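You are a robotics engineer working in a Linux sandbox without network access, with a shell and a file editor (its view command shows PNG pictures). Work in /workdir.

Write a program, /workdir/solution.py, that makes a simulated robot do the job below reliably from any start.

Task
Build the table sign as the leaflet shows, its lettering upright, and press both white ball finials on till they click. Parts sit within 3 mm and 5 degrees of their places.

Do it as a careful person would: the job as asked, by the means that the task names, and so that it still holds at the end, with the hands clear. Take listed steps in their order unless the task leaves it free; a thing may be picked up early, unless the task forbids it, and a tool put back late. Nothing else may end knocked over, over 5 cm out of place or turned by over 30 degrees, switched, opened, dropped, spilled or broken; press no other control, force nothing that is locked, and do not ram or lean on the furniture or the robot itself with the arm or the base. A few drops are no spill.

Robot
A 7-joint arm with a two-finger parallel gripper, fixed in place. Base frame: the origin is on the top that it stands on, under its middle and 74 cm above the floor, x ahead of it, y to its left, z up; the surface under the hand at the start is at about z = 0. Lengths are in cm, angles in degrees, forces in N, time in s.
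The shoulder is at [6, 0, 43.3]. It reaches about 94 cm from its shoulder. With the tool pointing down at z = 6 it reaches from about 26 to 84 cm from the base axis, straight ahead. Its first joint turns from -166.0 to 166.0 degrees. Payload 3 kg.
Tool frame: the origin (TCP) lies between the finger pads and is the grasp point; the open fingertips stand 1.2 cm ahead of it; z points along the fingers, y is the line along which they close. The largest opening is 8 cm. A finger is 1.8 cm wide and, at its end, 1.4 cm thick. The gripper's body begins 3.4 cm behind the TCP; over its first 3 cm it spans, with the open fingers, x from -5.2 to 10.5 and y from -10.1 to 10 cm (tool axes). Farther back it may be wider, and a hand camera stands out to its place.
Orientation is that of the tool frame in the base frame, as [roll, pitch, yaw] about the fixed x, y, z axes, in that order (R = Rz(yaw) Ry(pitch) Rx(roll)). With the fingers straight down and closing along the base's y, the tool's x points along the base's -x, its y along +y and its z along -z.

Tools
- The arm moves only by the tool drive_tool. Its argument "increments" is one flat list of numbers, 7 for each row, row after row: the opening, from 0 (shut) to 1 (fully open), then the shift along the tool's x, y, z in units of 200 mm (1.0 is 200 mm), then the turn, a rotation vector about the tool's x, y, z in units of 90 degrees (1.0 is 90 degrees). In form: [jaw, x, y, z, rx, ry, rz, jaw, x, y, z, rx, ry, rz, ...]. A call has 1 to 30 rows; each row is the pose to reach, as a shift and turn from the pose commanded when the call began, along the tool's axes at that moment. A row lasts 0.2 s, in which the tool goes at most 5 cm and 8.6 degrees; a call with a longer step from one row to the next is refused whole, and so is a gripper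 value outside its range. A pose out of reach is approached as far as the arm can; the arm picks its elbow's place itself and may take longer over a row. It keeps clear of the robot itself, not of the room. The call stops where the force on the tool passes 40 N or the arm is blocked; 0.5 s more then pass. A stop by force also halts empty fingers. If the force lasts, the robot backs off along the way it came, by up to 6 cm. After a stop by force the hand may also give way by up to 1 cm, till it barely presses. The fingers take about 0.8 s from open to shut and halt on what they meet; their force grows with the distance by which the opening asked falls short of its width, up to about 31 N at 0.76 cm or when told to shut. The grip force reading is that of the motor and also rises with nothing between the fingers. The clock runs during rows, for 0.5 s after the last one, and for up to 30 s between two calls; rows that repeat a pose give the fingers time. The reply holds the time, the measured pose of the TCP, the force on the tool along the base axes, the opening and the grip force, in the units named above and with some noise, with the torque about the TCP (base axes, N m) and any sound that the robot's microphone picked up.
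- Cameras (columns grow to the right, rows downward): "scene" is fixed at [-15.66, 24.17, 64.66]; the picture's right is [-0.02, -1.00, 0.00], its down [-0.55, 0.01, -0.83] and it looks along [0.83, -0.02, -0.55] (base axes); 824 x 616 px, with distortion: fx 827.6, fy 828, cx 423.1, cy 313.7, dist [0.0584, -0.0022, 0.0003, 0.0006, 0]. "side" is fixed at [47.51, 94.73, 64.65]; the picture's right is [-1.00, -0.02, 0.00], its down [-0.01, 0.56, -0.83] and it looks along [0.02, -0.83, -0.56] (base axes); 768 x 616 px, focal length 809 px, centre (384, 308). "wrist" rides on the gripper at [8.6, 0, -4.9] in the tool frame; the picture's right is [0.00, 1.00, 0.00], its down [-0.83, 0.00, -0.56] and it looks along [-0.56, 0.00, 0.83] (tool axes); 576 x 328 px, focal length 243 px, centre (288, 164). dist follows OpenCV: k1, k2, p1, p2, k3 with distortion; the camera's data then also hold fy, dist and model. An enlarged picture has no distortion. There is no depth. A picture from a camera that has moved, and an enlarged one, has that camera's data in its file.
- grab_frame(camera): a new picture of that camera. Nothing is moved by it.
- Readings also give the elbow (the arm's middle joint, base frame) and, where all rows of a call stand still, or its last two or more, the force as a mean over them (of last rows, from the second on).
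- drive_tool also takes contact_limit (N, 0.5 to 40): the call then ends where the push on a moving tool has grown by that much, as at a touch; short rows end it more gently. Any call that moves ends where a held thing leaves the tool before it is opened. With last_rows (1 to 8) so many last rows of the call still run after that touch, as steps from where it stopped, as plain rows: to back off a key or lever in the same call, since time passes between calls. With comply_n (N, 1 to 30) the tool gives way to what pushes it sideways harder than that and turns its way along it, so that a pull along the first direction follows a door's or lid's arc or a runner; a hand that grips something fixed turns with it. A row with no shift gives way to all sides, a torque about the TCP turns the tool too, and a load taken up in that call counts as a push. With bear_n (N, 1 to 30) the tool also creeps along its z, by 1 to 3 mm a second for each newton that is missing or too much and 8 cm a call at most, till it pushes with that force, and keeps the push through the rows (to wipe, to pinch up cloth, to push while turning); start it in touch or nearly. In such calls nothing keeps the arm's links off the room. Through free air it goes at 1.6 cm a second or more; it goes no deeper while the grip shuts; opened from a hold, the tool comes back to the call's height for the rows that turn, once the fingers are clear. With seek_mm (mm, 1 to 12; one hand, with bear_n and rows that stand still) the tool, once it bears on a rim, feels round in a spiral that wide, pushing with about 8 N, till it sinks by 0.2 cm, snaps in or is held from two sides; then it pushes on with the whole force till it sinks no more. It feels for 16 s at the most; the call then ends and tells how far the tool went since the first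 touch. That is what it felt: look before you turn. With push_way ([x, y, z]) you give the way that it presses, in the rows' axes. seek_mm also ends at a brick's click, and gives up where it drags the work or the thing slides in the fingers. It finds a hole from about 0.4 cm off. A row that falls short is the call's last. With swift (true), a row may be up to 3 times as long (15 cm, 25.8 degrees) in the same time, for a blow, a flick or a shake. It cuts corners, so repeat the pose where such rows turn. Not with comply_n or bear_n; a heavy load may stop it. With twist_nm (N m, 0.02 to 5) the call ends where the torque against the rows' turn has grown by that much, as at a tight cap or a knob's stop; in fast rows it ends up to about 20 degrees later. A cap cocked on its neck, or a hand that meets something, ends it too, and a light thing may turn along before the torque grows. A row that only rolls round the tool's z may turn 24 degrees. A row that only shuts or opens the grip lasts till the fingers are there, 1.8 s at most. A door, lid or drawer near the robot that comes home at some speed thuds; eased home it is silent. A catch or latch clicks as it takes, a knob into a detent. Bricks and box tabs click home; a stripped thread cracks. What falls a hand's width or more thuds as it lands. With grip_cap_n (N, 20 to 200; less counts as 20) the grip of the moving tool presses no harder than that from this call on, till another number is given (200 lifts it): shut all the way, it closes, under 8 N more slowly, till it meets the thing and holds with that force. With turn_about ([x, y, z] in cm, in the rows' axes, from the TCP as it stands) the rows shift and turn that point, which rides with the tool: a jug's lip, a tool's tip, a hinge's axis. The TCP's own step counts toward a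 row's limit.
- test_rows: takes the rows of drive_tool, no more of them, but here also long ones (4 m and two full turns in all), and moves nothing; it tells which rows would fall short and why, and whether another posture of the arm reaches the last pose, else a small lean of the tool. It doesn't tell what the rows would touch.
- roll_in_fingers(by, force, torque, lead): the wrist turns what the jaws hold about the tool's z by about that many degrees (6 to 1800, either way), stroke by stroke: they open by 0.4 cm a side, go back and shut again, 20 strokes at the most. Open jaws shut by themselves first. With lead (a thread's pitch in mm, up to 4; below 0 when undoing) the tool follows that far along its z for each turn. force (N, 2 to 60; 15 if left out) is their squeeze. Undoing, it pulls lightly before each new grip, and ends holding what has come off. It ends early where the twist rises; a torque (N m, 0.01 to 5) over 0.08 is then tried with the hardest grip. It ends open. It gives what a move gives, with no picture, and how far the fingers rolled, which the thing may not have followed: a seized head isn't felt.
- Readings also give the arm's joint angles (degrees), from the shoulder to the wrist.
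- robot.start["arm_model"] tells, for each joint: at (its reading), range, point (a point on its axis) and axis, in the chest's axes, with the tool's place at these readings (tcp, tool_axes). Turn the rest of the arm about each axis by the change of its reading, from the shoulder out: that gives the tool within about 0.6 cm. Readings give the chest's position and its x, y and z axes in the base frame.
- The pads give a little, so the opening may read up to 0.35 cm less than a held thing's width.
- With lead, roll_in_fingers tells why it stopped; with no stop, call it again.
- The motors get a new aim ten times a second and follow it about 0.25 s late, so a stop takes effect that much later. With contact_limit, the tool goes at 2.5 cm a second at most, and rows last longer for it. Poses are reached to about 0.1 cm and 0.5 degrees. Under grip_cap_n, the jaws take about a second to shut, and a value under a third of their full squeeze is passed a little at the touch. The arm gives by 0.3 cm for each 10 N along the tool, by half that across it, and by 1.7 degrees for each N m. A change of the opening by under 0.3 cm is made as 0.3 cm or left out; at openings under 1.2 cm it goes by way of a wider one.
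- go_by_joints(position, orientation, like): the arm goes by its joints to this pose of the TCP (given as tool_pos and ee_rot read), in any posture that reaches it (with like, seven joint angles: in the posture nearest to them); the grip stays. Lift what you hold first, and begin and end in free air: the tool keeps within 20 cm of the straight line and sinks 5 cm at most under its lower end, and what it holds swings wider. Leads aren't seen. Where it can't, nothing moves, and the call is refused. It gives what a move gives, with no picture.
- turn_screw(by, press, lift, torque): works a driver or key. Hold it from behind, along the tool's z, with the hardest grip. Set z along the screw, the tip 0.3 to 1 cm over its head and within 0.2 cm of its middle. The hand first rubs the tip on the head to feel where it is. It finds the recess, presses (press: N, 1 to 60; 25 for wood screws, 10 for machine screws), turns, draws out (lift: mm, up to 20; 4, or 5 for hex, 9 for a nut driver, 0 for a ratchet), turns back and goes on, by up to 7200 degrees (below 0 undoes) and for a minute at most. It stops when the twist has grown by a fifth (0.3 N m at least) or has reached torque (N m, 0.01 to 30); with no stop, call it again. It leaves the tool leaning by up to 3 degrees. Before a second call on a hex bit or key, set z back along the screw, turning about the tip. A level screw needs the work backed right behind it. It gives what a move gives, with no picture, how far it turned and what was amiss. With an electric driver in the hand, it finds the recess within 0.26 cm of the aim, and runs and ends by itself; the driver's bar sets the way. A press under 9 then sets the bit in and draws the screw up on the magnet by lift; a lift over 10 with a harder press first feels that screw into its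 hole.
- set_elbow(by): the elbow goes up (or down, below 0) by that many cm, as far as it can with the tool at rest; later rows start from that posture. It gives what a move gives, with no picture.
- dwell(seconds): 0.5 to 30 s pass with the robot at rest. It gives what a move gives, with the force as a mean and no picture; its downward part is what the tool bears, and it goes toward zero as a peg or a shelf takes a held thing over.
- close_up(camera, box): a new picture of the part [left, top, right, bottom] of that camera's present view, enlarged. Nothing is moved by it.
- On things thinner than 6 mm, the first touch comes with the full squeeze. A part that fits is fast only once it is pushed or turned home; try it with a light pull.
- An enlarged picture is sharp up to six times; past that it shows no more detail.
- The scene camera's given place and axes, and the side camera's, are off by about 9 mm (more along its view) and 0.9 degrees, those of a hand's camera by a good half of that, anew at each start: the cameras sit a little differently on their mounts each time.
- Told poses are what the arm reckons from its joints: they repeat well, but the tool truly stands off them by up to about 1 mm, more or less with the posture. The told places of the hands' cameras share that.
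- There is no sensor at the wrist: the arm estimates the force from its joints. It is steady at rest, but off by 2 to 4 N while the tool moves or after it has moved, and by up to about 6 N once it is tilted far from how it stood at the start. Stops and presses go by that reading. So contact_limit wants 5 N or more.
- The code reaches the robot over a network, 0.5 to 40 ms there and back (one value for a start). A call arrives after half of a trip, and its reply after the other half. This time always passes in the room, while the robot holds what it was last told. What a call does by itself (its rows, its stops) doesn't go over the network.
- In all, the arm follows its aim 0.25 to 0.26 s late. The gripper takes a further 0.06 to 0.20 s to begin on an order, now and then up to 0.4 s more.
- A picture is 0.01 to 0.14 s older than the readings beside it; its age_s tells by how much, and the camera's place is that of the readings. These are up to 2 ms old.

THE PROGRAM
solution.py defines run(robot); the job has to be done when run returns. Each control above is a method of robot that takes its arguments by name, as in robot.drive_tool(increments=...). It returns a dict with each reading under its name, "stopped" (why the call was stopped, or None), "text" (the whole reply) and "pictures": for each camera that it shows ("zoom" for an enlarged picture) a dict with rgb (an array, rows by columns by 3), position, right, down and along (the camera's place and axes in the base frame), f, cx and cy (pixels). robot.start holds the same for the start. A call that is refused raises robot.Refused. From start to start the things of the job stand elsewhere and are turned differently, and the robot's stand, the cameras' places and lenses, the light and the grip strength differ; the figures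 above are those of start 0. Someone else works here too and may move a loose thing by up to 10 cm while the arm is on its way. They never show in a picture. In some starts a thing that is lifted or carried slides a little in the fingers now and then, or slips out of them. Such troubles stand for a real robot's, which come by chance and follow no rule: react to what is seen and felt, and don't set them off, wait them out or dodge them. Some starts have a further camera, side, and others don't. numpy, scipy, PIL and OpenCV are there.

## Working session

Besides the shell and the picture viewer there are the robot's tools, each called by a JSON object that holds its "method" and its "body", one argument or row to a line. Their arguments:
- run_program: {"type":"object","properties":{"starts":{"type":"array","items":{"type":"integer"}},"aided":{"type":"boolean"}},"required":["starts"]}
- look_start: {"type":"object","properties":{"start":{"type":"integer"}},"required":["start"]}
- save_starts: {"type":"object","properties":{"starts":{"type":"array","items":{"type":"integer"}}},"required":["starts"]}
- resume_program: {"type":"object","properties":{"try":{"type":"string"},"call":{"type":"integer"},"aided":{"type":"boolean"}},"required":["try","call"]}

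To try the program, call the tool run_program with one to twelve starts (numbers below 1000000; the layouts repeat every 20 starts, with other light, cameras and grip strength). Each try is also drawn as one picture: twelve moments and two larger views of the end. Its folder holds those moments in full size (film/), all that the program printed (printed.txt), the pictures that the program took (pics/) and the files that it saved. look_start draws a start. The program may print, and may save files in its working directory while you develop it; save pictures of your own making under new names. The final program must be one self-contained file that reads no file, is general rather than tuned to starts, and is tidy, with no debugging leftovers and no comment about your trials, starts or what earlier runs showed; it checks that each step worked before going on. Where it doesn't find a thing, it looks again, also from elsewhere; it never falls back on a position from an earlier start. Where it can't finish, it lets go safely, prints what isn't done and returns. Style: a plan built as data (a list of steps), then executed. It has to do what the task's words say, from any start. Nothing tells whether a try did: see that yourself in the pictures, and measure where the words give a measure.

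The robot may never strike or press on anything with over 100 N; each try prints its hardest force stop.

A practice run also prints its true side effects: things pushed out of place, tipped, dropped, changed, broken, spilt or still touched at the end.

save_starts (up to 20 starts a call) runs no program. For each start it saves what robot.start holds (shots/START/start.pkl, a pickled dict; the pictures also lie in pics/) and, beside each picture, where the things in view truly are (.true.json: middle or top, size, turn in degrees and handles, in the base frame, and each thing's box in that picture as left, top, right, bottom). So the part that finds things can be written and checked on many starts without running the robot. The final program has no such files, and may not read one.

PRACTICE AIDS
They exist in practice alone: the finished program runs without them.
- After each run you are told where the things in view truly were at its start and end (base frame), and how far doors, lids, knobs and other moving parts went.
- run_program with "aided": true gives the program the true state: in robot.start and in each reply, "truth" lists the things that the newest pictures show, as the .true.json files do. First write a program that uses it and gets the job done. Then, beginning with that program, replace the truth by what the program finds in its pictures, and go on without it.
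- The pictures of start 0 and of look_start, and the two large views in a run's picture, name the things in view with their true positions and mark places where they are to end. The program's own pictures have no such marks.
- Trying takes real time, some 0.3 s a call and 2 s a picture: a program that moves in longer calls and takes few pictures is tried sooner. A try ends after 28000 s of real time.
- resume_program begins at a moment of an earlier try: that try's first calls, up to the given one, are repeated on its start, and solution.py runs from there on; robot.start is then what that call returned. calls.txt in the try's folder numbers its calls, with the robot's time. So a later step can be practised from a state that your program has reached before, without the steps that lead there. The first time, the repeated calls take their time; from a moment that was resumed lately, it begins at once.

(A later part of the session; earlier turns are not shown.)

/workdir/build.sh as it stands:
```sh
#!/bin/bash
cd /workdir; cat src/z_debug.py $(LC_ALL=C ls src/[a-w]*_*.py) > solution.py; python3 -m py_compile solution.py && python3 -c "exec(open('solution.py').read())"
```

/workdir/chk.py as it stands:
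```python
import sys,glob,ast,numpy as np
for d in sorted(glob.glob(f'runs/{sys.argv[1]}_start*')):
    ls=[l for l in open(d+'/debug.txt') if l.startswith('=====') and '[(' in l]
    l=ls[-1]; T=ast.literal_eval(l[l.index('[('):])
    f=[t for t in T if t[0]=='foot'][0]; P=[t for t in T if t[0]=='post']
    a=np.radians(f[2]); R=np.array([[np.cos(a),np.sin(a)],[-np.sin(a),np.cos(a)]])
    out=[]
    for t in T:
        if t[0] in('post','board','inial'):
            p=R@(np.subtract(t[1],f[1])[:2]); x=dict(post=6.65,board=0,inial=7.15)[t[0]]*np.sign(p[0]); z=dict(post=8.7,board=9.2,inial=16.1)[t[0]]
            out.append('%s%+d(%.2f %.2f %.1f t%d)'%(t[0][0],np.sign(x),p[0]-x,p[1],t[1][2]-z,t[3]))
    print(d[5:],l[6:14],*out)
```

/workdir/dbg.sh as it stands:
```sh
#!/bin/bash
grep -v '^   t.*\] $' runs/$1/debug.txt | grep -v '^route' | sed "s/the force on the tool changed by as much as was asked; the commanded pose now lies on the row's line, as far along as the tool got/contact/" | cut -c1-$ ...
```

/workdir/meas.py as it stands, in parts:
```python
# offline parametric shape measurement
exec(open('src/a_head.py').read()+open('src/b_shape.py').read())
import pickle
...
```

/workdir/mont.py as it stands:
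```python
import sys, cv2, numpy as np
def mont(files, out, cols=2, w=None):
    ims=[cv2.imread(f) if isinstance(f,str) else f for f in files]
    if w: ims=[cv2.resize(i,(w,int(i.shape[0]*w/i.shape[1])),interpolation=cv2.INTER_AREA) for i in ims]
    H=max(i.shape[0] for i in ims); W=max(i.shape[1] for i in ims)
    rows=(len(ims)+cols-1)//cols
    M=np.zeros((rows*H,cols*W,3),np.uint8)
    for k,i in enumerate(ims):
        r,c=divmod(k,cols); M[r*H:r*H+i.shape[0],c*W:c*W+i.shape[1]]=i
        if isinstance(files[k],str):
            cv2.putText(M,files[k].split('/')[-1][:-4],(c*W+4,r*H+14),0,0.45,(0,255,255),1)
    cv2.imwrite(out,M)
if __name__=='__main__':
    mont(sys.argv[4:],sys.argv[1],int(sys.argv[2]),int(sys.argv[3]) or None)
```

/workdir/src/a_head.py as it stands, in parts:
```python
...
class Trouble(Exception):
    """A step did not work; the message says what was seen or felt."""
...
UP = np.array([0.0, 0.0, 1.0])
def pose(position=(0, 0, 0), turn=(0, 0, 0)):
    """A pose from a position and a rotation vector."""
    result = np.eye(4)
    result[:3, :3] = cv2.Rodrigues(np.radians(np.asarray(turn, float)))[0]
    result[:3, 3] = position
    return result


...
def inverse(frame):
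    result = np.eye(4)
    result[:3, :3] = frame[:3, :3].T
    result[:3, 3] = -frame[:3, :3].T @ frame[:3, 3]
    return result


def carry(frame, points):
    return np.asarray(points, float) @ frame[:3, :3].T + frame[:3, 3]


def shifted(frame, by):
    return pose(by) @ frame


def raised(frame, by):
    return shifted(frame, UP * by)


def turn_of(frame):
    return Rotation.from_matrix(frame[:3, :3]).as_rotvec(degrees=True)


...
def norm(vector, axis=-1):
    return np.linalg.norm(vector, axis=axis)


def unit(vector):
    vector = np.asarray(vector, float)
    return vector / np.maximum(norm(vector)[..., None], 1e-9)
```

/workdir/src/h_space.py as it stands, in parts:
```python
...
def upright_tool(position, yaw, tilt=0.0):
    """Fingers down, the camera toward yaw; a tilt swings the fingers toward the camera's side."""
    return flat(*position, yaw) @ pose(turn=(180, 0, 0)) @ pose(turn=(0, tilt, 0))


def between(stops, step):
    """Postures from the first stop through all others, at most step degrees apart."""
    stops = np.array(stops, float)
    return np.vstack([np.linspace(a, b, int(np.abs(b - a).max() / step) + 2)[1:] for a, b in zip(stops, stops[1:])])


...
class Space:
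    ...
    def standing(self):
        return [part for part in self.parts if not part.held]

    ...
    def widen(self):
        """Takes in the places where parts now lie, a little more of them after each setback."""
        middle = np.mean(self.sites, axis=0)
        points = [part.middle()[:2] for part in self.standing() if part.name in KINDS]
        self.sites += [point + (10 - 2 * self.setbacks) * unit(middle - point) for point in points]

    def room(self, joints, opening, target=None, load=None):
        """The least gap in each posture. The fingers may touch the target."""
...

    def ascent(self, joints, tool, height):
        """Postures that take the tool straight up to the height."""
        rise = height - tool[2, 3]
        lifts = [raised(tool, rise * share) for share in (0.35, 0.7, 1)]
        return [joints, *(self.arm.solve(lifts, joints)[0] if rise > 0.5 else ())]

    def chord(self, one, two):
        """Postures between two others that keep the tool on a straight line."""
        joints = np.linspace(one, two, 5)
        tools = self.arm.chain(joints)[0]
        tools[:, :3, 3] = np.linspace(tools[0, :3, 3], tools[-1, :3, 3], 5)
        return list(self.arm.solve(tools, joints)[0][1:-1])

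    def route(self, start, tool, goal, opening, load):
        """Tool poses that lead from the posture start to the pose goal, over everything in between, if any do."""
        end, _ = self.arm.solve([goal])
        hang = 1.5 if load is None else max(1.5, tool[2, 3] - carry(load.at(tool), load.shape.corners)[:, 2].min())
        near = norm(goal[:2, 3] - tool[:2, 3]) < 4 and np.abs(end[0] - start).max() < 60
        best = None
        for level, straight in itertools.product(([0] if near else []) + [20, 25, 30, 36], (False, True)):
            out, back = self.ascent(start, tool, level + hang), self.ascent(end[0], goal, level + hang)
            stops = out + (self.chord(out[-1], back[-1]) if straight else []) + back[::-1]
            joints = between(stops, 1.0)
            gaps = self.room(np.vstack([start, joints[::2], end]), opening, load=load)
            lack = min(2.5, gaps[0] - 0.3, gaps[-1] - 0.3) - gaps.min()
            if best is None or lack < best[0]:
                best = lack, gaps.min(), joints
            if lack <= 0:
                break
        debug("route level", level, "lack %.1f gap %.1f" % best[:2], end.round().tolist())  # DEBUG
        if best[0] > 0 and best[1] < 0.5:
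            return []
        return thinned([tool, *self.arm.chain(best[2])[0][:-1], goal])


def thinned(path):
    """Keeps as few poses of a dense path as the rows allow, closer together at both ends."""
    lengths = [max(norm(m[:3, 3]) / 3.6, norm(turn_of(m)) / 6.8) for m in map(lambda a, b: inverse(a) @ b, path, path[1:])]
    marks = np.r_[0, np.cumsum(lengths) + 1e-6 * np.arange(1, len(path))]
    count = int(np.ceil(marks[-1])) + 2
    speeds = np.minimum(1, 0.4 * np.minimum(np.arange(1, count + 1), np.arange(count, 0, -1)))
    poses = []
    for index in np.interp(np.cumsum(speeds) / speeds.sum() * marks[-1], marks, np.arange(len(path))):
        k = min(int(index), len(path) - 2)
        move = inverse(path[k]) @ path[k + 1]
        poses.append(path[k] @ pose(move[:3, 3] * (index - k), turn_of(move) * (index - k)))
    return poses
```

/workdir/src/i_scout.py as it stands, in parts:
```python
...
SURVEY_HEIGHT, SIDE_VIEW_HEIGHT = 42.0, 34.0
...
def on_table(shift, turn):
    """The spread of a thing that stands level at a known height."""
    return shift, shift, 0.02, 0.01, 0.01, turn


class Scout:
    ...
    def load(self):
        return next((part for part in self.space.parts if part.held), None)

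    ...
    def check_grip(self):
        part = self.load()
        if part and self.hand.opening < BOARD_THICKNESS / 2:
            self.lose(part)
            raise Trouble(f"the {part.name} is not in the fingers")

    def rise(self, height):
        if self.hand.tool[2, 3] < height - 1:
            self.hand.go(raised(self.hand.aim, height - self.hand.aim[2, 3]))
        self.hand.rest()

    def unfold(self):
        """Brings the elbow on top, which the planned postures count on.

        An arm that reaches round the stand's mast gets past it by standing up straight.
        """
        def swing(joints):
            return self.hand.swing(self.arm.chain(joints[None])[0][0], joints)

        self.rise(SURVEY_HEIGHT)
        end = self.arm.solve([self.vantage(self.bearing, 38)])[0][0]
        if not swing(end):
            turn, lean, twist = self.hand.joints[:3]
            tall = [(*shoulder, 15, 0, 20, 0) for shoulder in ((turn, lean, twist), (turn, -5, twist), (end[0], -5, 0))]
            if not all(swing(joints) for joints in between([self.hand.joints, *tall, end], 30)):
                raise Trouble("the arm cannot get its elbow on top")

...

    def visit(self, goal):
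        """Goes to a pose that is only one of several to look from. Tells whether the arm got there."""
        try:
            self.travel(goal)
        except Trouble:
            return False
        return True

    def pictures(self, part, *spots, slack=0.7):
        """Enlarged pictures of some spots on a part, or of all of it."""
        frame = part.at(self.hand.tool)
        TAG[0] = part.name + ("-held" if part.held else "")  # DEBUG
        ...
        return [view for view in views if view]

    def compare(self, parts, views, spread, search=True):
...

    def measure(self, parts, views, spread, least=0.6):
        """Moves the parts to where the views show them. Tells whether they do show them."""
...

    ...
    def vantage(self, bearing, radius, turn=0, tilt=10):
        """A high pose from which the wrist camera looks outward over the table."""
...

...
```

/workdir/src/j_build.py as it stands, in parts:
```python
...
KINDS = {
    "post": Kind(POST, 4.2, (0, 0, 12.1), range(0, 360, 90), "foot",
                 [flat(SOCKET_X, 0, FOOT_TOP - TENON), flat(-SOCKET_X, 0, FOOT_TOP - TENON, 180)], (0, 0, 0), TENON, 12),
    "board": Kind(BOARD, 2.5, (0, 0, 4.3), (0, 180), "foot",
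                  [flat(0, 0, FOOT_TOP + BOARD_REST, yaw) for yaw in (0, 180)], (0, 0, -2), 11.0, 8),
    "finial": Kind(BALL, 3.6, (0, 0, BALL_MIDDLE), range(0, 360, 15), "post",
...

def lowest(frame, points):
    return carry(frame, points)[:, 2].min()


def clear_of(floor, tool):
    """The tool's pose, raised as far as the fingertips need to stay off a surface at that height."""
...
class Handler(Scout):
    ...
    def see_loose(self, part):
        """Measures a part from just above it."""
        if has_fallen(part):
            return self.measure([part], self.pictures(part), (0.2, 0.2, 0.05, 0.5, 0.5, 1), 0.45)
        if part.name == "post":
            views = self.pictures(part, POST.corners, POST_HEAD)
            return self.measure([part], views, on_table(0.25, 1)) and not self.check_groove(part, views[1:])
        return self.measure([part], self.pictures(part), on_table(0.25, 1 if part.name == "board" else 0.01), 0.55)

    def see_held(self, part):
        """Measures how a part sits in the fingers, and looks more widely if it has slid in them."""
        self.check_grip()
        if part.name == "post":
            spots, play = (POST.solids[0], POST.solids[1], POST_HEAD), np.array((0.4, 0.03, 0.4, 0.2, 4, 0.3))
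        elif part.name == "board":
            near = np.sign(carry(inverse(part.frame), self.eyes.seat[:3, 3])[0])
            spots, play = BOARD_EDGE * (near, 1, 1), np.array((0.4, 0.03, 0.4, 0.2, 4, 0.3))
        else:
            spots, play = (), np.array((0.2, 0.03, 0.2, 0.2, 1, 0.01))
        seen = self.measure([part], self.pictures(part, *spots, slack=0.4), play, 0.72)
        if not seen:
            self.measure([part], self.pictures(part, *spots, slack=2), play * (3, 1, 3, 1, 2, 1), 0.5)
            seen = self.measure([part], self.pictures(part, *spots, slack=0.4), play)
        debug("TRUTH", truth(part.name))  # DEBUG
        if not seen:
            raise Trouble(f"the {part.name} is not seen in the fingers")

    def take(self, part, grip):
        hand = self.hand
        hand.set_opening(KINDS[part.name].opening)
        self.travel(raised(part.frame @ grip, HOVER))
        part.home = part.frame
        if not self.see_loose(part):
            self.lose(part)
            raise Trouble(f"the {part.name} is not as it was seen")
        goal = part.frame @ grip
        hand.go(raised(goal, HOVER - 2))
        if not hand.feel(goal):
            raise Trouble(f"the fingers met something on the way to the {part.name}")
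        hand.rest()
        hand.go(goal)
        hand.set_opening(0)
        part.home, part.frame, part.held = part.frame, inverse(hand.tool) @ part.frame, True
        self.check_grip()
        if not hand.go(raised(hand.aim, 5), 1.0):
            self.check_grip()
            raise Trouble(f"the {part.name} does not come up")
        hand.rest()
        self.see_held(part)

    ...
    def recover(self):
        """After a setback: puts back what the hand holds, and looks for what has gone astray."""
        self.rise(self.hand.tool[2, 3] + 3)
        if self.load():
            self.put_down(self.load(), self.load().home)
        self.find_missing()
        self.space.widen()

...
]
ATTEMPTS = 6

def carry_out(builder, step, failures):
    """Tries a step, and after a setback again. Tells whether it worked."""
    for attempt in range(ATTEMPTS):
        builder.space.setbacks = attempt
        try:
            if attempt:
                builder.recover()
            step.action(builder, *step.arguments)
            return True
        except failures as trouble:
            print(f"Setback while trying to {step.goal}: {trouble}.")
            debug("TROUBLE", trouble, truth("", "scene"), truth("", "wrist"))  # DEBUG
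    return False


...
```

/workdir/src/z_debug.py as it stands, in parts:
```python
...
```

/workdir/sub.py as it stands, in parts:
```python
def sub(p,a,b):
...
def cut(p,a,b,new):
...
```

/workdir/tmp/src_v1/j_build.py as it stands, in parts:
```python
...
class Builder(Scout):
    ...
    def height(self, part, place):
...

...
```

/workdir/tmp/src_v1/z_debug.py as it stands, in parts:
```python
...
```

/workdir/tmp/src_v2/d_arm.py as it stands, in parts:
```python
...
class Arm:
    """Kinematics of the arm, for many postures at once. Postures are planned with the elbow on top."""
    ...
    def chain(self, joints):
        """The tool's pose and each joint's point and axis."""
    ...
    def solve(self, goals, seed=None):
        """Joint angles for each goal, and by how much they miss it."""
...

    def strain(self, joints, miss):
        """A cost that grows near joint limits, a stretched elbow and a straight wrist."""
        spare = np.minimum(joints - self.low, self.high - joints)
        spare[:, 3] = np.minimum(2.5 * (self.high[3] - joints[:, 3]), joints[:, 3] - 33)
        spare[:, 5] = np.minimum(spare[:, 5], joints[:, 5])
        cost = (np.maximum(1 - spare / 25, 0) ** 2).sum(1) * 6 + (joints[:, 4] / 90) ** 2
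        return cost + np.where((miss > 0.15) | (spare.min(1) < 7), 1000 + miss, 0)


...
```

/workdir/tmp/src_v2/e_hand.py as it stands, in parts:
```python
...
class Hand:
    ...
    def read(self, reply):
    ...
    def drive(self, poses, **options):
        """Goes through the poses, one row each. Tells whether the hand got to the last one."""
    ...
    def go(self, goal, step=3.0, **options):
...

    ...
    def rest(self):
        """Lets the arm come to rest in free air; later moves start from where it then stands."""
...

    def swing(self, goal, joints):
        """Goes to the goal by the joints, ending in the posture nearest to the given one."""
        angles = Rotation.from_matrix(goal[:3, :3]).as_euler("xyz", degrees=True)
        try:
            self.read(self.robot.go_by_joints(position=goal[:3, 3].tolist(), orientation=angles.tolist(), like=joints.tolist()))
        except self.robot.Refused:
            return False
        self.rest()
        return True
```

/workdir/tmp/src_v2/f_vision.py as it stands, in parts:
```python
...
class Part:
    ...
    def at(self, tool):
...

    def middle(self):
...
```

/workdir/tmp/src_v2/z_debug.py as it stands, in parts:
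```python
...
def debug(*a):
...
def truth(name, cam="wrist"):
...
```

```bash
cd /workdir && rm -rf tmp/src_v3 && cp -r src tmp/src_v3 && cat > tmp/ed1.py <<'EOF'
from sub import *
# route gives postures; travel checks the posture before it goes down
cut('src/h_space.py','    def route(self','def thinned','''    def route(self, start, tool, goal, opening, load):
        """Postures that lead from start over everything in between to right above the goal, if any do."""
        end, _ = self.arm.solve([goal])
        hang = 1.5 if load is None else max(1.5, tool[2, 3] - lowest(load.at(tool), load.shape.corners))
        near = norm(goal[:2, 3] - tool[:2, 3]) < 4 and np.abs(end[0] - start).max() < 60
        best = None
        for level, straight in itertools.product(([0] if near else []) + [20, 25, 30, 36], (False, True)):
            out, back = self.ascent(start, tool, level + hang), self.ascent(end[0], goal, level + hang)
            stops = out + (self.chord(out[-1], back[-1]) if straight else [])
            gaps = self.room(np.vstack([start, between(stops + back[::-1], 2)]), opening, load=load)
            lack = min(2.5, gaps[0] - 0.3, gaps[-1] - 0.3) - gaps.min()
            if best is None or lack < best[0]:
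                best = lack, gaps.min(), stops + back[-1:]
            if lack <= 0:
                break
        debug("route level", level, "lack %.1f gap %.1f" % best[:2], end.round().tolist())  # DEBUG
        return best[2] if best[0] <= 0 or best[1] >= 0.5 else []


''')
sub('src/h_space.py','''        points = [part.middle()[:2] for part in self.standing() if part.name in KINDS]
        self.sites += [point + (10 - 2 * self.setbacks) * unit(middle - point) for point in points]''','''        points = [(part.home if part.held else part.frame)[:2, 3] for part in self.parts if part.name in KINDS]
        self.sites += [point + (6 - 2 * self.setbacks) * unit(middle - point) for point in points]''')
sub('src/j_build.py','''def lowest(frame, points):
    return carry(frame, points)[:, 2].min()


''','')
sub('src/a_head.py','''def shifted(''','''def lowest(frame, points):
    return carry(frame, points)[:, 2].min()


def shifted(''')
cut('src/i_scout.py','    def unfold(self','    def visit','''    def swing(self, stops):
        """Goes through postures by the joints. Tells whether the arm got to the last one."""
        postures = between(stops, 30)
        return all(map(self.hand.swing, self.arm.chain(postures)[0], postures))

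    def unfold(self):
        """Brings the elbow on top, which the planned postures count on.

        An arm that reaches round the stand's mast gets past it by standing up straight.
        """
        self.rise(SURVEY_HEIGHT)
        home = self.vantage(self.bearing, 38)
        end = self.arm.solve([home])[0][0]
        if not self.hand.swing(home, end):
            turn, lean, twist = self.hand.joints[:3]
            tall = [(*shoulder, 15, 0, 20, 0) for shoulder in ((turn, lean, twist), (turn, -5, twist), (end[0], -5, 0))]
            if not self.swing([self.hand.joints, *tall, end]):
                raise Trouble("the arm cannot get its elbow on top")

    def strays(self, joints):
        return np.abs(self.hand.joints - joints).max() > 35

    def arrived(self, there):
        """Lets the arm come to rest after a move, and checks that it met nothing and lost nothing."""
        stopped = self.hand.stopped
        self.hand.rest()
        self.check_grip()
        if stopped and "force" in stopped:
            raise Trouble("the arm met something on its way")
        return there

    def travel(self, goal):
        """Goes to the goal through free air: by the joints where the arm would not keep to the planned posture."""
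        hand = self.hand
        by_joints = self.strays(self.arm.solve([hand.aim])[0][0])
        for _ in range(3):
            stops = self.space.route(hand.joints, hand.aim, goal, hand.opening, self.load())
            if not stops:
                self.unfold()
                continue
            by_joints and debug("BY JOINTS", hand.joints.round(), stops[-1].round())  # DEBUG
            there = self.swing(stops) if by_joints else hand.drive(thinned([hand.aim, *self.arm.chain(between(stops, 1))[0]]))
            if self.arrived(there) and not self.strays(stops[-1]) and self.arrived(hand.go(goal, 2.5)):
                hand.go(goal)
                return hand.rest()
            by_joints = True
        raise Trouble("there is no free way for the arm")

''')
sub('src/e_hand.py','''        except self.robot.Refused:
            return False
        self.rest()
        return True''','''        except self.robot.Refused:
            return False
        self.aim = self.tool
        return not self.stopped''')
sub('src/d_arm.py','.sum(1) * 6 +','.sum(1) * 12 +')
# grip centring, slides, thresholds
sub('src/j_build.py','''        part.home, part.frame, part.held = part.frame, inverse(hand.tool) @ part.frame, True
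''','''        error = inverse(hand.tool) @ goal
        held = pose(error[:3, 3], turn_of(error) * (0, 1, 0)) @ inverse(grip)
        part.home, part.frame, part.held = part.frame, shifted(held, carry(held, part.shape.middle) * (0, -1, 0)), True
''')
sub('src/j_build.py','''        hand.rest()
        self.see_held(part)

    def let_go''','''        hand.rest()
        self.see_held(part)
        if norm((part.frame @ grip)[:3, 3]) > 1.3:
            raise Trouble(f"the {part.name} has slid far in the fingers")

    def let_go''')
sub('src/j_build.py','''on_table(0.25, 1 if part.name == "board" else 0.01), 0.55)''','''on_table(0.25, 1 if part.name == "board" else 0.01), 0.45)''')
sub('src/j_build.py','''        seen = self.measure([part], self.pictures(part, *spots, slack=0.4), play, 0.72)
        if not seen:
            self.measure([part], self.pictures(part, *spots, slack=2), play * (3, 1, 3, 1, 2, 1), 0.5)
            seen = self.measure([part], self.pictures(part, *spots, slack=0.4), play)
        debug("TRUTH", truth(part.name))  # DEBUG
        if not seen:
            raise Trouble(f"the {part.name} is not seen in the fingers")
''','''
        def look(slack, spread):
            match = self.compare([part], self.pictures(part, *spots, slack=slack), spread)
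            part.frame = match.change @ part.frame
            return match.quality, part.frame

        looks = [look(0.4, play)]
        if looks[0][0] < 0.72:
            look(2, play * (3, 1, 3, 1, 2, 1))
            looks.append(look(0.4, play))
        quality, part.frame = max(looks, key=lambda found: found[0])
        debug("TRUTH", truth(part.name))  # DEBUG
        if quality < 0.55:
            raise Trouble(f"the {part.name} is not seen in the fingers")
''')
sub('src/j_build.py','''        self.rise(self.hand.tool[2, 3] + 3)
        if self.load():''','''        self.rise(self.hand.tool[2, 3] + 3)
        self.space.widen()
        if self.load():''')
sub('src/j_build.py','ATTEMPTS = 6','ATTEMPTS = 10')
sub('src/j_build.py','builder.space.setbacks = attempt','builder.space.setbacks = min(attempt, 5)')
EOF
PYTHONPATH=. python3 tmp/ed1.py && ./build.sh && python3 -c "import solution"
```

```text
(no output)
```

{"method": "run_program", "body": {
  "starts": [102,108,114,3],
  "aided": true
}}

```text
start 102: the program ran to its end; ended at 575 s after 427 calls; force stops 0; side effects: none; picture: runs/021_start102/film.png
truly, at the start (base frame, cm): terrazzo sign foot middle [42.1, -17.1, 1.6], turned -22.0 degrees; grooved post middle [57.5, -20.3, 8.0], turned -90.0 degrees; grooved post middle [57.5, -26.7, 8.0], turned -90.0 degrees; treats chalkboard middle [22.0, -32.5, 7.2], turned 180.0 degrees; white ball finial middle [10.9, -29.5, 1.1], turned 143.0 degrees; white ball finial middle [26.5, -10.5, 1.1], turned 149.0 degrees; leaflet middle [54.9, -50.4, 13.3], turned -170.0 degrees
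truly, at the end (base frame, cm): terrazzo sign foot middle [42.1, -17.1, 1.6], turned -22.0 degrees; grooved post middle [35.9, -14.5, 8.7], turned 158.0 degrees; grooved post middle [48.3, -19.6, 8.7], turned -22.0 degrees; treats chalkboard middle [42.1, -17.1, 9.2], turned 158.0 degrees; white ball finial middle [35.4, -14.4, 16.1], turned -65.0 degrees; white ball finial middle [48.7, -19.8, 16.1], turned 80.0 degrees; leaflet middle [54.9, -50.4, 13.3], turned -170.0 degrees
Setback while trying to put the second finial on: there is no free way for the arm.
Setback while trying to put the second finial on: there is no free way for the arm.
The sign is built.

start 108: the program ran to its end; ended at 461 s after 366 calls; force stops 0; side effects: none; picture: runs/021_start108/film.png
truly, at the start (base frame, cm): terrazzo sign foot middle [35.6, 17.5, 1.6], turned 82.0 degrees; grooved post middle [51.5, 29.8, 8.0], turned -45.0 degrees; grooved post middle [56.0, 25.3, 8.0], turned -45.0 degrees; treats chalkboard middle [35.0, -3.9, 7.2], turned -135.0 degrees; white ball finial middle [34.1, -11.5, 1.1], turned -89.0 degrees; white ball finial middle [27.2, -1.5, 1.1], turned -21.0 degrees
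truly, at the end (base frame, cm): terrazzo sign foot middle [35.6, 17.5, 1.6], turned 82.0 degrees; grooved post middle [34.6, 10.9, 8.7], turned -99.0 degrees; grooved post middle [36.6, 24.1, 8.7], turned 82.0 degrees; treats chalkboard middle [35.6, 17.5, 9.2], turned -98.0 degrees; white ball finial middle [36.7, 24.6, 16.1], turned -125.0 degrees; white ball finial middle [34.6, 10.4, 16.1], turned -23.0 degrees; leaflet middle [65.9, 10.0, 13.3], turned -149.0 degrees
The sign is built.

start 114: the program ran to its end; ended at 491 s after 367 calls; force stops 0; side effects: none; picture: runs/021_start114/film.png
truly, at the start (base frame, cm): terrazzo sign foot middle [13.2, 44.3, 1.6], turned -160.0 degrees; grooved post middle [15.3, 77.5, 8.0], turned 0.0 degrees; grooved post middle [21.7, 77.5, 8.0], turned 0.0 degrees; treats chalkboard middle [27.5, 42.0, 7.2], turned -90.0 degrees; white ball finial middle [10.3, 80.2, 1.1], turned -124.0 degrees; white ball finial middle [1.4, 54.8, 1.1], turned 15.0 degrees
truly, at the end (base frame, cm): terrazzo sign foot middle [13.2, 44.3, 1.6], turned -160.0 degrees; grooved post middle [7.0, 42.1, 8.7], turned -159.0 degrees; grooved post middle [19.5, 46.6, 8.7], turned 20.0 degrees; treats chalkboard middle [13.2, 44.3, 9.2], turned -160.0 degrees; white ball finial middle [6.5, 41.9, 16.1], turned -40.0 degrees; white ball finial middle [20.0, 46.8, 16.1], turned -55.0 degrees; yellow letter block middle [13.5, 19.5, 1.5], turned 0.0 degrees; pink letter block middle [20.3, 19.0, 1.5], turned -90.0 degrees
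The sign is built.

start 3: the program ran to its end; ended at 427 s after 332 calls; force stops 0; side effects: none; picture: runs/021_start3/film.png
truly, at the start (base frame, cm): terrazzo sign foot middle [30.7, 64.5, 1.6], turned 93.0 degrees; grooved post middle [15.3, 67.5, 8.0], turned 0.0 degrees; grooved post middle [21.7, 67.5, 8.0], turned 0.0 degrees; treats chalkboard middle [27.5, 32.0, 7.2], turned -90.0 degrees; white ball finial middle [14.3, 40.9, 1.1], turned -5.0 degrees; white ball finial middle [22.1, 47.6, 1.1], turned -110.0 degrees
truly, at the end (base frame, cm): terrazzo sign foot middle [30.7, 64.5, 1.6], turned 93.0 degrees; grooved post middle [30.3, 71.2, 8.7], turned 93.0 degrees; grooved post middle [31.0, 57.9, 8.7], turned -85.0 degrees; treats chalkboard middle [30.6, 64.6, 9.2], turned -87.0 degrees; white ball finial middle [30.3, 71.7, 16.1], turned 174.0 degrees; white ball finial middle [31.1, 57.4, 16.1], turned -102.0 degrees; leaflet middle [49.3, 66.7, 13.3], turned -92.0 degrees
The sign is built.
```

```bash
cd /workdir && python3 chk.py 021 | cut -c1-200; grep -c "BY JOINTS" runs/021*/debug.txt; grep -n -A4 "BY JOINTS" runs/021_start3/debug.txt | cut -c1-150 | head -24; grep -n -B14 -m1 "no free way" runs/021_start102/debug.txt | cut -c1-190
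```

```text
021_start102 end [('f p-1(-0.07 0.09 0.0 t0) p+1(0.04 0.00 0.0 t0) b+0(0.00 0.00 0.0 t0) i-1(-0.07 -0.01 0.0 t0) i+1(-0.02 -0.03 0.0 t0)
021_start108 end [('f p-1(-0.02 0.07 0.0 t0) p+1(0.02 -0.07 0.0 t0) b+0(0.00 0.00 0.0 t0) i+1(0.03 -0.10 0.0 t0) i-1(-0.02 0.00 0.0 t0)
021_start114 end [('f p+1(-0.07 -0.05 0.0 t0) p-1(-0.06 -0.01 0.0 t0) b+0(0.00 0.00 0.0 t0) i+1(-0.03 -0.04 0.0 t0) i-1(-0.09 -0.02 0.0 t0)
021_start3 end [('f p+1(0.06 0.05 0.0 t0) p-1(0.04 0.05 0.0 t0) b+0(0.11 0.09 0.0 t0) i+1(0.06 0.02 0.0 t0) i-1(0.04 -0.03 0.0 t0)
runs/021_start102/debug.txt:10
runs/021_start108/debug.txt:2
runs/021_start114/debug.txt:1
runs/021_start3/debug.txt:1
362:BY JOINTS [106.  39. -35.  90.  18.  58.  87.] [ 78.  34.  -0.  90.  -7.  58. 101.]
363-   t 409.3 p [22.72, 66.89, 28.23] F [-1.2, 0.7, 1.4] w 3.57 q [92, 36, -17, 90, 5, 58, 95] 
364-   t 410.4 p [22.69, 67.45, 29.99] F [-0.7, 0.9, 0.1] w 3.57 q [77, 34, 0, 90, -7, 58, 101] 
365-   t 411.4 p [22.68, 67.46, 29.98] F [-0.6, 1.0, 0.4] w 3.57 q [77, 34, 0, 90, -7, 58, 101] 
366-   t 412.1 p [22.53, 67.44, 29.98] F [-0.7, 0.1, 0.1] w 3.57 q [78, 33, 0, 90, -7, 57, 102] 
327-TRUTH [('inial', [35.4, -14.4, 16.1], -66.0, 0), ('inial', [26.5, -10.5, 1.1], 149.0, 0)]
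328-===== have the first finial click home [('foot', [42.1, -17.1, 1.6], -22.0, 0), ('post', [35.9, -14.6, 8.7], 157.0, 0), ('post', [48.2, -19.6, 8.7], -23.0, 0), ('board', [42.1, -17.1, 9.
329-===== put the second finial on [('foot', [42.1, -17.1, 1.6], -22.0, 0), ('post', [35.9, -14.6, 8.7], 157.0, 0), ('post', [48.2, -19.6, 8.7], -23.0, 0), ('board', [42.1, -17.1, 9.2], 158.
330-best grip finial 7.7 ([-0.0, 0.0, 1.45], [90.0, 155.9, 0.0])
331-   t 398.7 p [35.41, -14.37, 22.3] F [1.0, -0.5, -1.3] w 3.56 q [-48, -3, 22, 156, 0, 47, -3] 
332-route level 30 lack -0.3 gap 2.4 [[13.0, 30.0, -18.0, 158.0, 126.0, 11.0, -70.0]]
333-   t 403.2 p [27.87, -11.21, 32.25] F [-0.2, -1.6, -0.6] w 3.56 q [-72, -73, 55, 174, 52, 77, -6] 
334-   t 404.2 p [27.9, -11.18, 32.23] F [-0.2, -1.5, -0.8] w 3.56 q [-72, -73, 55, 174, 52, 77, -6] 
335-route level 20 lack -0.3 gap 2.4 [[13.0, 30.0, -18.0, 158.0, 126.0, 11.0, -70.0]]
336-BY JOINTS [-72. -73.  55. 174.  52.  77.  -6.] [ 54.  11. -58. 171.  88.   8. -31.]
337-   t 405.4 p [27.9, -11.18, 32.23] F [-0.1, -1.5, -0.7] w 3.56 q [-72, -73, 55, 174, 52, 77, -6] 
338-route level 20 lack -0.3 gap 2.4 [[13.0, 30.0, -18.0, 158.0, 126.0, 11.0, -70.0]]
339-BY JOINTS [-72. -73.  55. 174.  52.  77.  -6.] [ 54.  11. -58. 171.  88.   8. -31.]
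340-   t 406.6 p [27.9, -11.18, 32.23] F [-0.1, -1.5, -0.8] w 3.56 q [-72, -73, 55, 174, 52, 77, -6] 
341:TROUBLE there is no free way for the arm [('foot', [42.1, -17.1, 1.6], -22.0, 0), ('post', [35.9, -14.6, 8.7], 157.0, 0), ('post', [48.2, -19.6, 8.7], -23.0, 0), ('board', [42.1, -17.1, 
```

```bash
cd /workdir && sed -n '342,385p' runs/021_start102/debug.txt | cut -c1-150; grep -n "go_by_joints" runs/021_start102/calls.txt | tail -12 | cut -c1-200
```

```text
   t 407.6 p [27.86, -11.15, 35.27] F [0.9, -1.1, -1.6] w 3.56 q [-73, -75, 49, 171, 47, 82, -6] 
   t 408.7 p [27.88, -11.14, 35.24] F [0.8, -1.0, -1.4] w 3.56 q [-73, -75, 49, 171, 47, 82, -6] 
best grip finial 9.3 ([-0.0, 0.0, 1.45], [90.0, 155.9, 0.0])
   t 414.0 p [27.88, -11.14, 35.24] F [0.8, -0.9, -1.5] w 3.56 q [-73, -75, 49, 171, 47, 82, -6] 
route level 20 lack -0.3 gap 2.4 [[13.0, 30.0, -18.0, 158.0, 126.0, 11.0, -70.0]]
BY JOINTS [-73. -75.  49. 171.  47.  82.  -6.] [ 54.  11. -58. 171.  88.   8. -31.]
   t 415.2 p [27.88, -11.15, 35.24] F [0.8, -0.9, -1.4] w 3.56 q [-73, -75, 49, 171, 47, 82, -6] 
route level 20 lack -0.3 gap 2.4 [[13.0, 30.0, -18.0, 158.0, 126.0, 11.0, -70.0]]
BY JOINTS [-73. -75.  49. 171.  47.  82.  -6.] [ 54.  11. -58. 171.  88.   8. -31.]
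   t 416.3 p [27.88, -11.14, 35.24] F [0.7, -0.9, -1.4] w 3.56 q [-73, -75, 49, 171, 47, 82, -6] 
route level 20 lack -0.3 gap 2.4 [[13.0, 30.0, -18.0, 158.0, 126.0, 11.0, -70.0]]
BY JOINTS [-73. -75.  49. 171.  47.  82.  -6.] [ 54.  11. -58. 171.  88.   8. -31.]
   t 417.5 p [27.88, -11.14, 35.24] F [0.8, -1.0, -1.5] w 3.56 q [-73, -75, 49, 171, 47, 82, -6] 
TROUBLE there is no free way for the arm [('foot', [42.1, -17.1, 1.6], -22.0, 0), ('post', [35.9, -14.6, 8.7], 157.0, 0), ('post', [48.2, -19.6, 8.7],
   t 418.6 p [27.87, -11.12, 38.25] F [-0.9, -0.6, -1.4] w 3.56 q [-74, -77, 45, 168, 42, 86, -6] 
   t 419.6 p [27.87, -11.12, 38.22] F [-1.0, -0.6, -1.3] w 3.56 q [-74, -76, 45, 168, 42, 86, -6] 
best grip finial 9.8 ([-0.0, 0.0, 1.45], [-46.6, 173.9, -0.0])
   t 425.1 p [27.87, -11.12, 38.22] F [-1.0, -0.7, -1.4] w 3.56 q [-74, -76, 45, 168, 42, 86, -6] 
route level 20 lack -0.2 gap 1.5 [[12.0, 30.0, -17.0, 158.0, 126.0, 11.0, -160.0]]
BY JOINTS [-74. -76.  45. 168.  42.  86.  -6.] [  54.   11.  -58.  171.   88.    8. -121.]
   t 426.7 p [27.04, -10.57, 35.73] F [2.0, -0.6, -0.1] w 3.56 q [-87, -81, 50, 169, 54, 98, -31] 
   t 428.0 p [27.48, -10.72, 33.99] F [0.9, -0.4, 0.4] w 3.56 q [-97, -80, 53, 171, 64, 106, -55] 
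   t 429.3 p [28.38, -11.93, 33.0] F [1.5, -0.6, -0.6] w 3.56 q [-110, -83, 58, 171, 75, 116, -80] 
   t 430.6 p [30.63, -10.38, 37.43] F [1.5, -2.1, -1.9] w 3.56 q [-93, -65, 39, 171, 68, 102, -85] 
   t 432.0 p [30.8, -11.52, 35.7] F [3.1, -2.2, -0.4] w 3.56 q [-72, -42, 17, 171, 59, 81, -88] 
   t 433.4 p [28.71, -12.18, 26.82] F [3.8, -3.1, 0.8] w 3.56 q [-56, -20, 1, 171, 52, 64, -93] 
   t 434.6 p [29.45, -12.14, 23.83] F [2.6, -1.6, 0.9] w 3.56 q [-37, -15, -12, 171, 51, 52, -95] 
   t 435.9 p [29.4, -12.46, 20.64] F [2.3, -1.9, 0.0] w 3.56 q [-19, -10, -24, 171, 50, 40, -98] 
   t 437.3 p [30.09, -10.22, 17.24] F [1.3, -2.0, 0.2] w 3.56 q [2, -3, -31, 171, 64, 29, -106] 
   t 438.7 p [29.11, -10.0, 15.04] F [2.0, -1.0, 1.3] w 3.56 q [26, 4, -43, 171, 76, 18, -114] 
   t 440.2 p [28.57, -11.51, 15.63] F [0.2, -0.6, -2.7] w 3.56 q [56, 11, -59, 171, 88, 8, -120] 
   t 441.2 p [28.58, -11.52, 15.62] F [0.0, -0.6, -2.7] w 3.56 q [56, 11, -59, 171, 88, 8, -120] 
   t 442.6 p [26.5, -10.53, 7.38] F [0.5, -0.5, 0.7] w 3.56 q [47, 40, -42, 162, 118, 29, -139] 
   t 443.6 p [26.46, -10.51, 7.39] F [0.1, 0.0, 0.5] w 3.56 q [47, 40, -42, 162, 118, 29, -139] 
   t 444.4 p [26.46, -10.51, 7.5] F [1.7, -1.4, 0.2] w 3.56 q [47, 40, -42, 162, 117, 28, -138] 
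   t 445.4 p [26.46, -10.5, 7.5] F [1.8, -1.4, 0.3] w 3.56 q [47, 40, -42, 162, 117, 29, -138] 
fit ['finial']  q 0.88 [ 0.06 -0.05 -0.01] [ 0. -0.  0.] -> ([26.53, -10.54, -0.01], [0.0, -0.0, 0.0]) n61 L73
   t 446.5 p [26.5, -10.6, 5.4] F [1.0, -0.8, -0.4] w 3.56 q [46, 45, -39, 160, 121, 32, -140] 
   t 448.6 p [26.53, -10.58, 1.39] F [-1.0, -1.0, 1.1] w 3.56 q [43, 54, -35, 155, 128, 36, -142] 
   t 449.7 p [26.53, -10.58, 1.41] F [-1.0, -1.0, 1.0] w 3.56 q [43, 54, -35, 155, 128, 36, -142] 
   t 450.4 p [26.55, -10.54, 1.41] F [0.2, -1.9, 0.0] w 3.56 q [44, 54, -35, 155, 128, 36, -142] 
   t 452.0 p [26.54, -10.55, 1.42] F [0.5, -1.5, 0.0] w 2.2 q [44, 54, -35, 155, 128, 36, -142] 
   t 453.5 p [26.5, -10.56, 6.41] F [1.5, -0.5, -2.1] w 2.2 q [47, 43, -41, 161, 120, 30, -139] 
   t 454.6 p [26.52, -10.55, 6.39] F [1.5, -0.6, -1.9] w 2.2 q [47, 43, -41, 161, 120, 31, -139] 
353:353 481.4 s go_by_joints
354:354 482.8 s go_by_joints
355:355 484.3 s go_by_joints
356:356 485.7 s go_by_joints
357:357 487.4 s go_by_joints
358:358 488.8 s go_by_joints
359:359 490.1 s go_by_joints
360:360 491.4 s go_by_joints
401:401 542.7 s go_by_joints
402:402 544.0 s go_by_joints
411:411 555.7 s go_by_joints
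412:412 557.1 s go_by_joints
```

```bash
cd /workdir && cat > tmp/ed2.py <<'EOF'
from sub import *
cut('src/h_space.py','    def ascent(self','    def chord','''    def ascent(self, joints, tool, height):
        """Postures that take the tool up to the height."""
        lifts = self.arm.lifts(tool, height)
        return [joints, *(self.arm.solve(lifts, joints)[0] if lifts else ())]

''')
sub('src/h_space.py','''"""Postures that lead from start over everything in between to right above the goal, if any do."""''','''"""Postures that lead from start over everything in between, and those that then lead down to the goal."""''')
sub('src/h_space.py','''                best = lack, gaps.min(), stops + back[-1:]''','''                best = lack, gaps.min(), (stops + back[-1:], back[-1:] + back[::-1])''')
sub('src/h_space.py','''best[1] >= 0.5 else []''','''best[1] >= 0.5 else None''')
sub('src/d_arm.py','''    def strain(self''','''    def lifts(self, tool, height):
        """Poses that take the tool up to a height: straight, but for a swerve where the wrist would crowd the shoulder."""
        def crowding(frame):
            wrist = carry(frame, -21 * UP) - self.points[1]
            return max(0.0, 8.8 + np.sqrt(max(0.0, 22 ** 2 - wrist[2] ** 2)) - norm(wrist[:2]))

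        rise, outward = height - tool[2, 3], unit((tool[:3, 3] - self.base) * (1, 1, 0))
        poses = [raised(tool, rise * share) for share in (0.35, 0.7, 1) if rise > 0.5]
        return [shifted(frame, outward * max(0.0, crowding(frame) - crowding(tool))) for frame in poses]

    def strain(self''')
sub('src/d_arm.py','(joints[:, 4] / 90) ** 2','(joints[:, 4] / 60) ** 4')
sub('src/i_scout.py','''        if self.hand.tool[2, 3] < height - 1:
            self.hand.go(raised(self.hand.aim, height - self.hand.aim[2, 3]))
        self.hand.rest()
''','''        for frame in self.arm.lifts(self.hand.aim, height):
            self.hand.go(frame)
        self.hand.rest()

    def follow(self, stops):
        """Drives the tool along the way that postures give it. Tells whether it got to the end."""
        return self.hand.drive(thinned([self.hand.aim, *self.arm.chain(between(stops, 1))[0]]))
''')
cut('src/i_scout.py','    def travel(self','    def visit','''    def travel(self, goal):
        """Goes to the goal through free air: by the joints where the arm would not keep to the planned posture."""
        hand = self.hand
        by_joints = self.strays(self.arm.solve([hand.aim])[0][0])
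        for tried in range(3):
            route = self.space.route(hand.joints, hand.aim, goal, hand.opening, self.load())
            if route:
                across, down = route
                by_joints and debug("BY JOINTS", hand.joints.round(), across[-1].round())  # DEBUG
                there = self.swing(across) if by_joints else self.follow(across)
                if self.arrived(there) and not self.strays(across[-1]) and self.arrived(self.follow(down)):
                    hand.go(goal)
                    return hand.rest()
            if tried < 2 and (by_joints or not route):
                self.unfold()
            by_joints = True
        raise Trouble("there is no free way for the arm")

''')
EOF
PYTHONPATH=. python3 tmp/ed2.py && ./build.sh && python3 - <<'EOF'
exec(open('off.py').read())
arm=Arm(pickle.load(open('shots/0/start.pkl','rb')))
print(arm.points.round(1))
for r in (21,23,26,30):
  for tilt in (0,-20,-35):
    t=upright_tool((6+r,0,7.4),0,tilt)
    j,m=arm.solve([t]); L=arm.lifts(t,30); J,M=arm.solve(L,j[0])
    print(r,tilt,j[0].round().astype(int),arm.strain(j,m).round(1),[round(l[0,3]-t[0,3],1) for l in L],J[:,3].round(),J[:,4].round(),M.round(2))
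EOF
```

```text
[[ 6.   0.  43.3]
 [ 6.   0.  43.3]
 [ 3.  -1.5 74.7]
 [11.2 -2.6 75.4]
 [44.6 -5.5 55. ]
 [44.6 -5.5 55. ]
 [53.4 -6.1 44.3]]
21 0 [ 40  30 -18 160 133  12  71] [27.1] [np.float64(4.7), np.float64(5.8), np.float64(4.4)] [171. 171. 171.] [ 75. -59. -65.] [0.35 2.34 1.29]
21 -20 [   0   23    0  169    0    8 -180] [8.8] [np.float64(1.0), np.float64(2.6), np.float64(1.7)] [171. 171. 170.] [-0.  0.  0.] [1.25 0.35 0.  ]
21 -35 [   0   25    0  160    0   30 -180] [0.] [np.float64(0.0), np.float64(0.0), np.float64(0.0)] [165. 166. 164.] [-0. -0. -0.] [0. 0. 0.]
23 0 [ 40  30 -18 158 126  11  77] [23.5] [np.float64(4.7), np.float64(5.8), np.float64(4.4)] [170. 171. 171.] [ 66. -39. -40.] [0.21 1.64 1.44]
23 -20 [   0   23    0  166    0   10 -180] [4.7] [np.float64(0.0), np.float64(0.6), np.float64(0.0)] [171. 171. 170.] [-0.  0.  0.] [0.41 0.35 0.  ]
23 -35 [   0   26    0  157    0   32 -180] [0.] [np.float64(0.0), np.float64(0.0), np.float64(0.0)] [162. 163. 160.] [-0. -0. -0.] [0. 0. 0.]
26 0 [ 40  24 -17 160  64   8 125] [1032.4] [np.float64(3.7), np.float64(4.8), np.float64(3.4)] [168. 171. 171.] [ 56. -23. -31.] [0.1  0.49 0.21]
26 -20 [   0   24    0  162    0   14 -180] [2.1] [np.float64(0.0), np.float64(0.0), np.float64(0.0)] [167. 168. 165.] [-0. -0. -0.] [0. 0. 0.]
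26 -35 [   0   27    0  152    0   36 -180] [0.] [np.float64(0.0), np.float64(0.0), np.float64(0.0)] [156. 157. 155.] [-0. -0. -0.] [0. 0. 0.]
30 0 [ 35  31 -17 152 102   9  99] [14.] [np.float64(0.0), np.float64(0.8), np.float64(0.0)] [168. 171. 171.] [ 54. -21. -21.] [0.1  0.54 0.1 ]
30 -20 [   0   25    0  155    0   19 -180] [0.6] [np.float64(0.0), np.float64(0.0), np.float64(0.0)] [160. 160. 158.] [-0. -0. -0.] [0. 0. 0.]
30 -35 [   0   29    0  145    0   41 -180] [0.] [np.float64(0.0), np.float64(0.0), np.float64(0.0)] [149. 150. 148.] [-0. -0. -0.] [0. 0. 0.]
```

```bash
cd /workdir && sed -i 's/max(0.0, 22 \*\* 2 - wrist/max(0.0, 25 ** 2 - wrist/' src/d_arm.py && ./build.sh && ./dbg.sh 018_start104 200 | sed -n '/===== slide the board/,$p' | head -20 | cut -c1-230; grep -n "left the tool" runs/018_start104/debug.txt | cut -c1-100; grep -n "" runs/018_start104/calls.txt | sed -n '/25[0-9]\.[0-9] s/p' | head -5; ls runs/018_start104 runs/018_start104/film
```

```text
===== slide the board down the grooves [('foot', [41.5, 29.4, 1.6], 120.0, 0), ('post', [44.8, 23.6, 8.7], -61.0, 0), ('post', [38.2, 35.2, 8.7], 119.0, 0), ('board', [52.7, 6.7, 7.2], -135.0, 0), ('i
best grip board 5.2 ([0.0, 0.0, 4.3], [-0.0, -170.0, -0.0])
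fit ['board']  q 0.78 [ 0.07  0.03 -0.  ] [0. 0. 0.] -> ([52.65, 6.63, 7.21], [0.0, 0.0, 45.0]) n330 L59
fit ['board'] held q 0.91 [-0.02  0.04 -0.  ] [-0.3 -0.3  0.1] -> ([52.67, 6.63, 12.17], [0.4, -0.1, 44.8]) n372 L63
TRUTH [('board', [52.7, 6.7, 12.1], -135.0, 0)]
   t 379.3 p [48.17, 19.97, 30.69] F [0.7, 0.4, -0.5] w 0.0 q [26, -1, 2, 138, -11, 48, -50] ['heard: thud', 'stopped in row 12: the held thing left the tool; the commanded pose is now the measured on
TROUBLE the board is not in the fingers [('foot', [41.5, 29.4, 1.6], 120.0, 0), ('post', [44.8, 23.6, 8.7], -60.0, 0), ('post', [38.2, 35.2, 8.7], 119.0, 0), ('board', [46.7, 16.7, 2.2], -154.0, 72), 
TROUBLE the board could not be found again [('foot', [41.5, 29.4, 1.6], 120.0, 0), ('post', [44.8, 23.6, 8.7], -60.0, 0), ('post', [38.2, 35.2, 8.7], 119.0, 0), ('board', [46.7, 16.7, 2.2], -154.0, 72
TROUBLE the board could not be found again [('foot', [41.5, 29.4, 1.6], 120.0, 0), ('post', [44.8, 23.6, 8.7], -60.0, 0), ('post', [38.2, 35.2, 8.7], 119.0, 0), ('board', [46.7, 16.7, 2.2], -154.0, 72
TROUBLE the board could not be found again [('foot', [41.5, 29.4, 1.6], 120.0, 0), ('post', [44.8, 23.6, 8.7], -60.0, 0), ('post', [38.2, 35.2, 8.7], 119.0, 0), ('board', [46.7, 16.7, 2.2], -154.0, 72
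TROUBLE the board could not be found again [('foot', [41.5, 29.4, 1.6], 120.0, 0), ('post', [44.8, 23.6, 8.7], -60.0, 0), ('post', [38.2, 35.2, 8.7], 119.0, 0), ('board', [46.7, 16.7, 2.2], -154.0, 72
TROUBLE the board could not be found again [('foot', [41.5, 29.4, 1.6], 120.0, 0), ('post', [44.8, 23.6, 8.7], -60.0, 0), ('post', [38.2, 35.2, 8.7], 119.0, 0), ('board', [46.7, 16.7, 2.2], -154.0, 72
67:   t 94.8 p [57.8, 38.57, 32.22] F [-0.7, 0.6, -1.4] w 0.0 q [34, 23, 3, 103, 0, 54, 22] ['heard:
307:   t 379.3 p [48.17, 19.97, 30.69] F [0.7, 0.4, -0.5] w 0.0 q [26, -1, 2, 138, -11, 48, -50] ['h
133:133 251.4 s drive_tool
134:134 252.4 s dwell
135:135 253.1 s drive_tool
136:136 254.1 s dwell
137:137 254.1 s close_up
runs/018_start104:
calls.txt
debug.txt
film
film.png
log.pkl
pics
printed.txt
solution.py

runs/018_start104/film:
00_0s.png
01_24s.png
02_64s.png
03_82s.png
04_102s.png
05_141s.png
06_199s.png
07_253s.png
08_298s.png
09_353s.png
10_384s.png
11_390s.png
```

```bash
cd /workdir && cat off.py | head -40; grep -h -o "[a-z]* chalkboard" runs/018*/printed.txt shots/*/pics/*.true.json 2>/dev/null | sort | uniq -c; grep -h -A12 chalkboard shots/0/pics/*scene*.true.json | head -30
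```

```text
import glob,pickle,os
_src=''.join(open(f).read() for f in ['src/z_debug.py']+sorted(glob.glob('src/[a-w]*_*.py')))
exec(compile(_src,'all','exec'))
def debug(*a): pass
from scipy.optimize import least_squares
from mont import mont
RUNS=['006_start5']+['007_start%d'%k for k in (0,2,3,8,9,10,11,18,27)]
def load(r): return pickle.load(open(f'runs/{r}/log.pkl','rb'))
def mk(l,mount=None,seat=None):
    fr=l['frame'] if mount is None or l['camera']!='wrist' else l['tool']@mount@seat
    v=View(l['picture'],fr,l['tool'],l['opening']); v.camera=l['camera']; return v
def draw(view,parts,blockers=(),gain=1.5,im=None,col=(0,255,0)):
    if im is None: im=cv2.convertScaleAbs(view.rgb[...,::-1].copy(),alpha=gain)
    px=trace(parts,np.eye(4),np.zeros(3),view,blockers)[0]
    for u in px: im[int(u[1]),int(u[0])]=col; im[int(u[1]),int(u[0])-1]=col
    return im
np.set_printoptions(suppress=True,linewidth=200,precision=3)
     60 treats chalkboard
{"time_s": 0.0, "things": [{"name": "terrazzo sign foot", "centre": [52.2, 25.7, 1.6], "size": [20.0, 8.0, 3.2], "yaw": 105.0, "tilt": 0, "foot_top_z": [0.0, 3.2], "box": [290, 412, 486, 513]}, {"name": "grooved post", "centre": [69.2, 40.4, 8.0], "size": [2.2, 1.8, 14.6], "yaw": -45.0, "tilt": 0, "foot_top_z": [0.7, 15.3], "box": [251, 269, 283, 367]}, {"name": "grooved post", "centre": [73.7, 35.9, 8.0], "size": [2.2, 1.8, 14.6], "yaw": -45.0, "tilt": 0, "foot_top_z": [0.7, 15.3], "box": [295, 251, 323, 346]}, {"name": "treats chalkboard", "centre": [52.7, 6.7, 7.2], "size": [13.0, 0.4, 13.0], "yaw": -135.0, "tilt": 0, "foot_top_z": [0.7, 13.7], "box": [518, 355, 623, 478]}, {"name": "white ball finial", "centre": [39.9, 17.5, 1.1], "size": [2.3, 2.3, 2.2], "yaw": 147.0, "tilt": 0, "foot_top_z": [0.0, 2.2], "box": [458, 541, 483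, 568]}, {"name": "white ball finial", "centre": [67.5, 28.8, 1.1], "size": [2.3, 2.3, 2.2], "yaw": 121.0, "tilt": 0, "foot_top_z": [0.0, 2.2], "box": [356, 368, 375, 388]}, {"name": "leaflet", "centre": [77.7, 8.7, 13.3], "size": [42.0, 19.3, 26.5], "yaw": -132.0, "tilt": 0, "foot_top_z": [0.0, 26.5], "box": [356, 100, 726, 445]}, {"name": "pink letter block", "centre": [31.3, -4.5, 1.5], "size": [1.8, 2.2, 3.0], "yaw": -135.0, "tilt": 0, "foot_top_z": [0.0, 3.0], "box": [715, 609, 744, 633]}, {"name": "red letter block", "centre": [27.4, -9.0, 1.5], "size": [1.8, 2.2, 3.0], "yaw": 45.0, "tilt": 0, "foot_top_z": [0.0, 3.0]}, {"name": "yellow letter block", "centre": [26.9, 0.7, 1.5], "size": [1.8, 2.2, 3.0], "yaw": -45.0, "tilt": 0, "foot_top_z": [0.0, 3.0]}, {"name": "leaflet", "centre": [37.7, -39.2, 13.3], "size": [42.0, 19.3, 26.5], "yaw": -135.0, "tilt": 0, "foot_top_z": [0.0, 26.5]}, {"name": "purple letter block", "centre": [22.8, -4.1, 1.5], "size": [1.8, 2.2, 3.0], "yaw": -135.0, "tilt": 0, "foot_top_z": [0.0, 3.0]}]}
```

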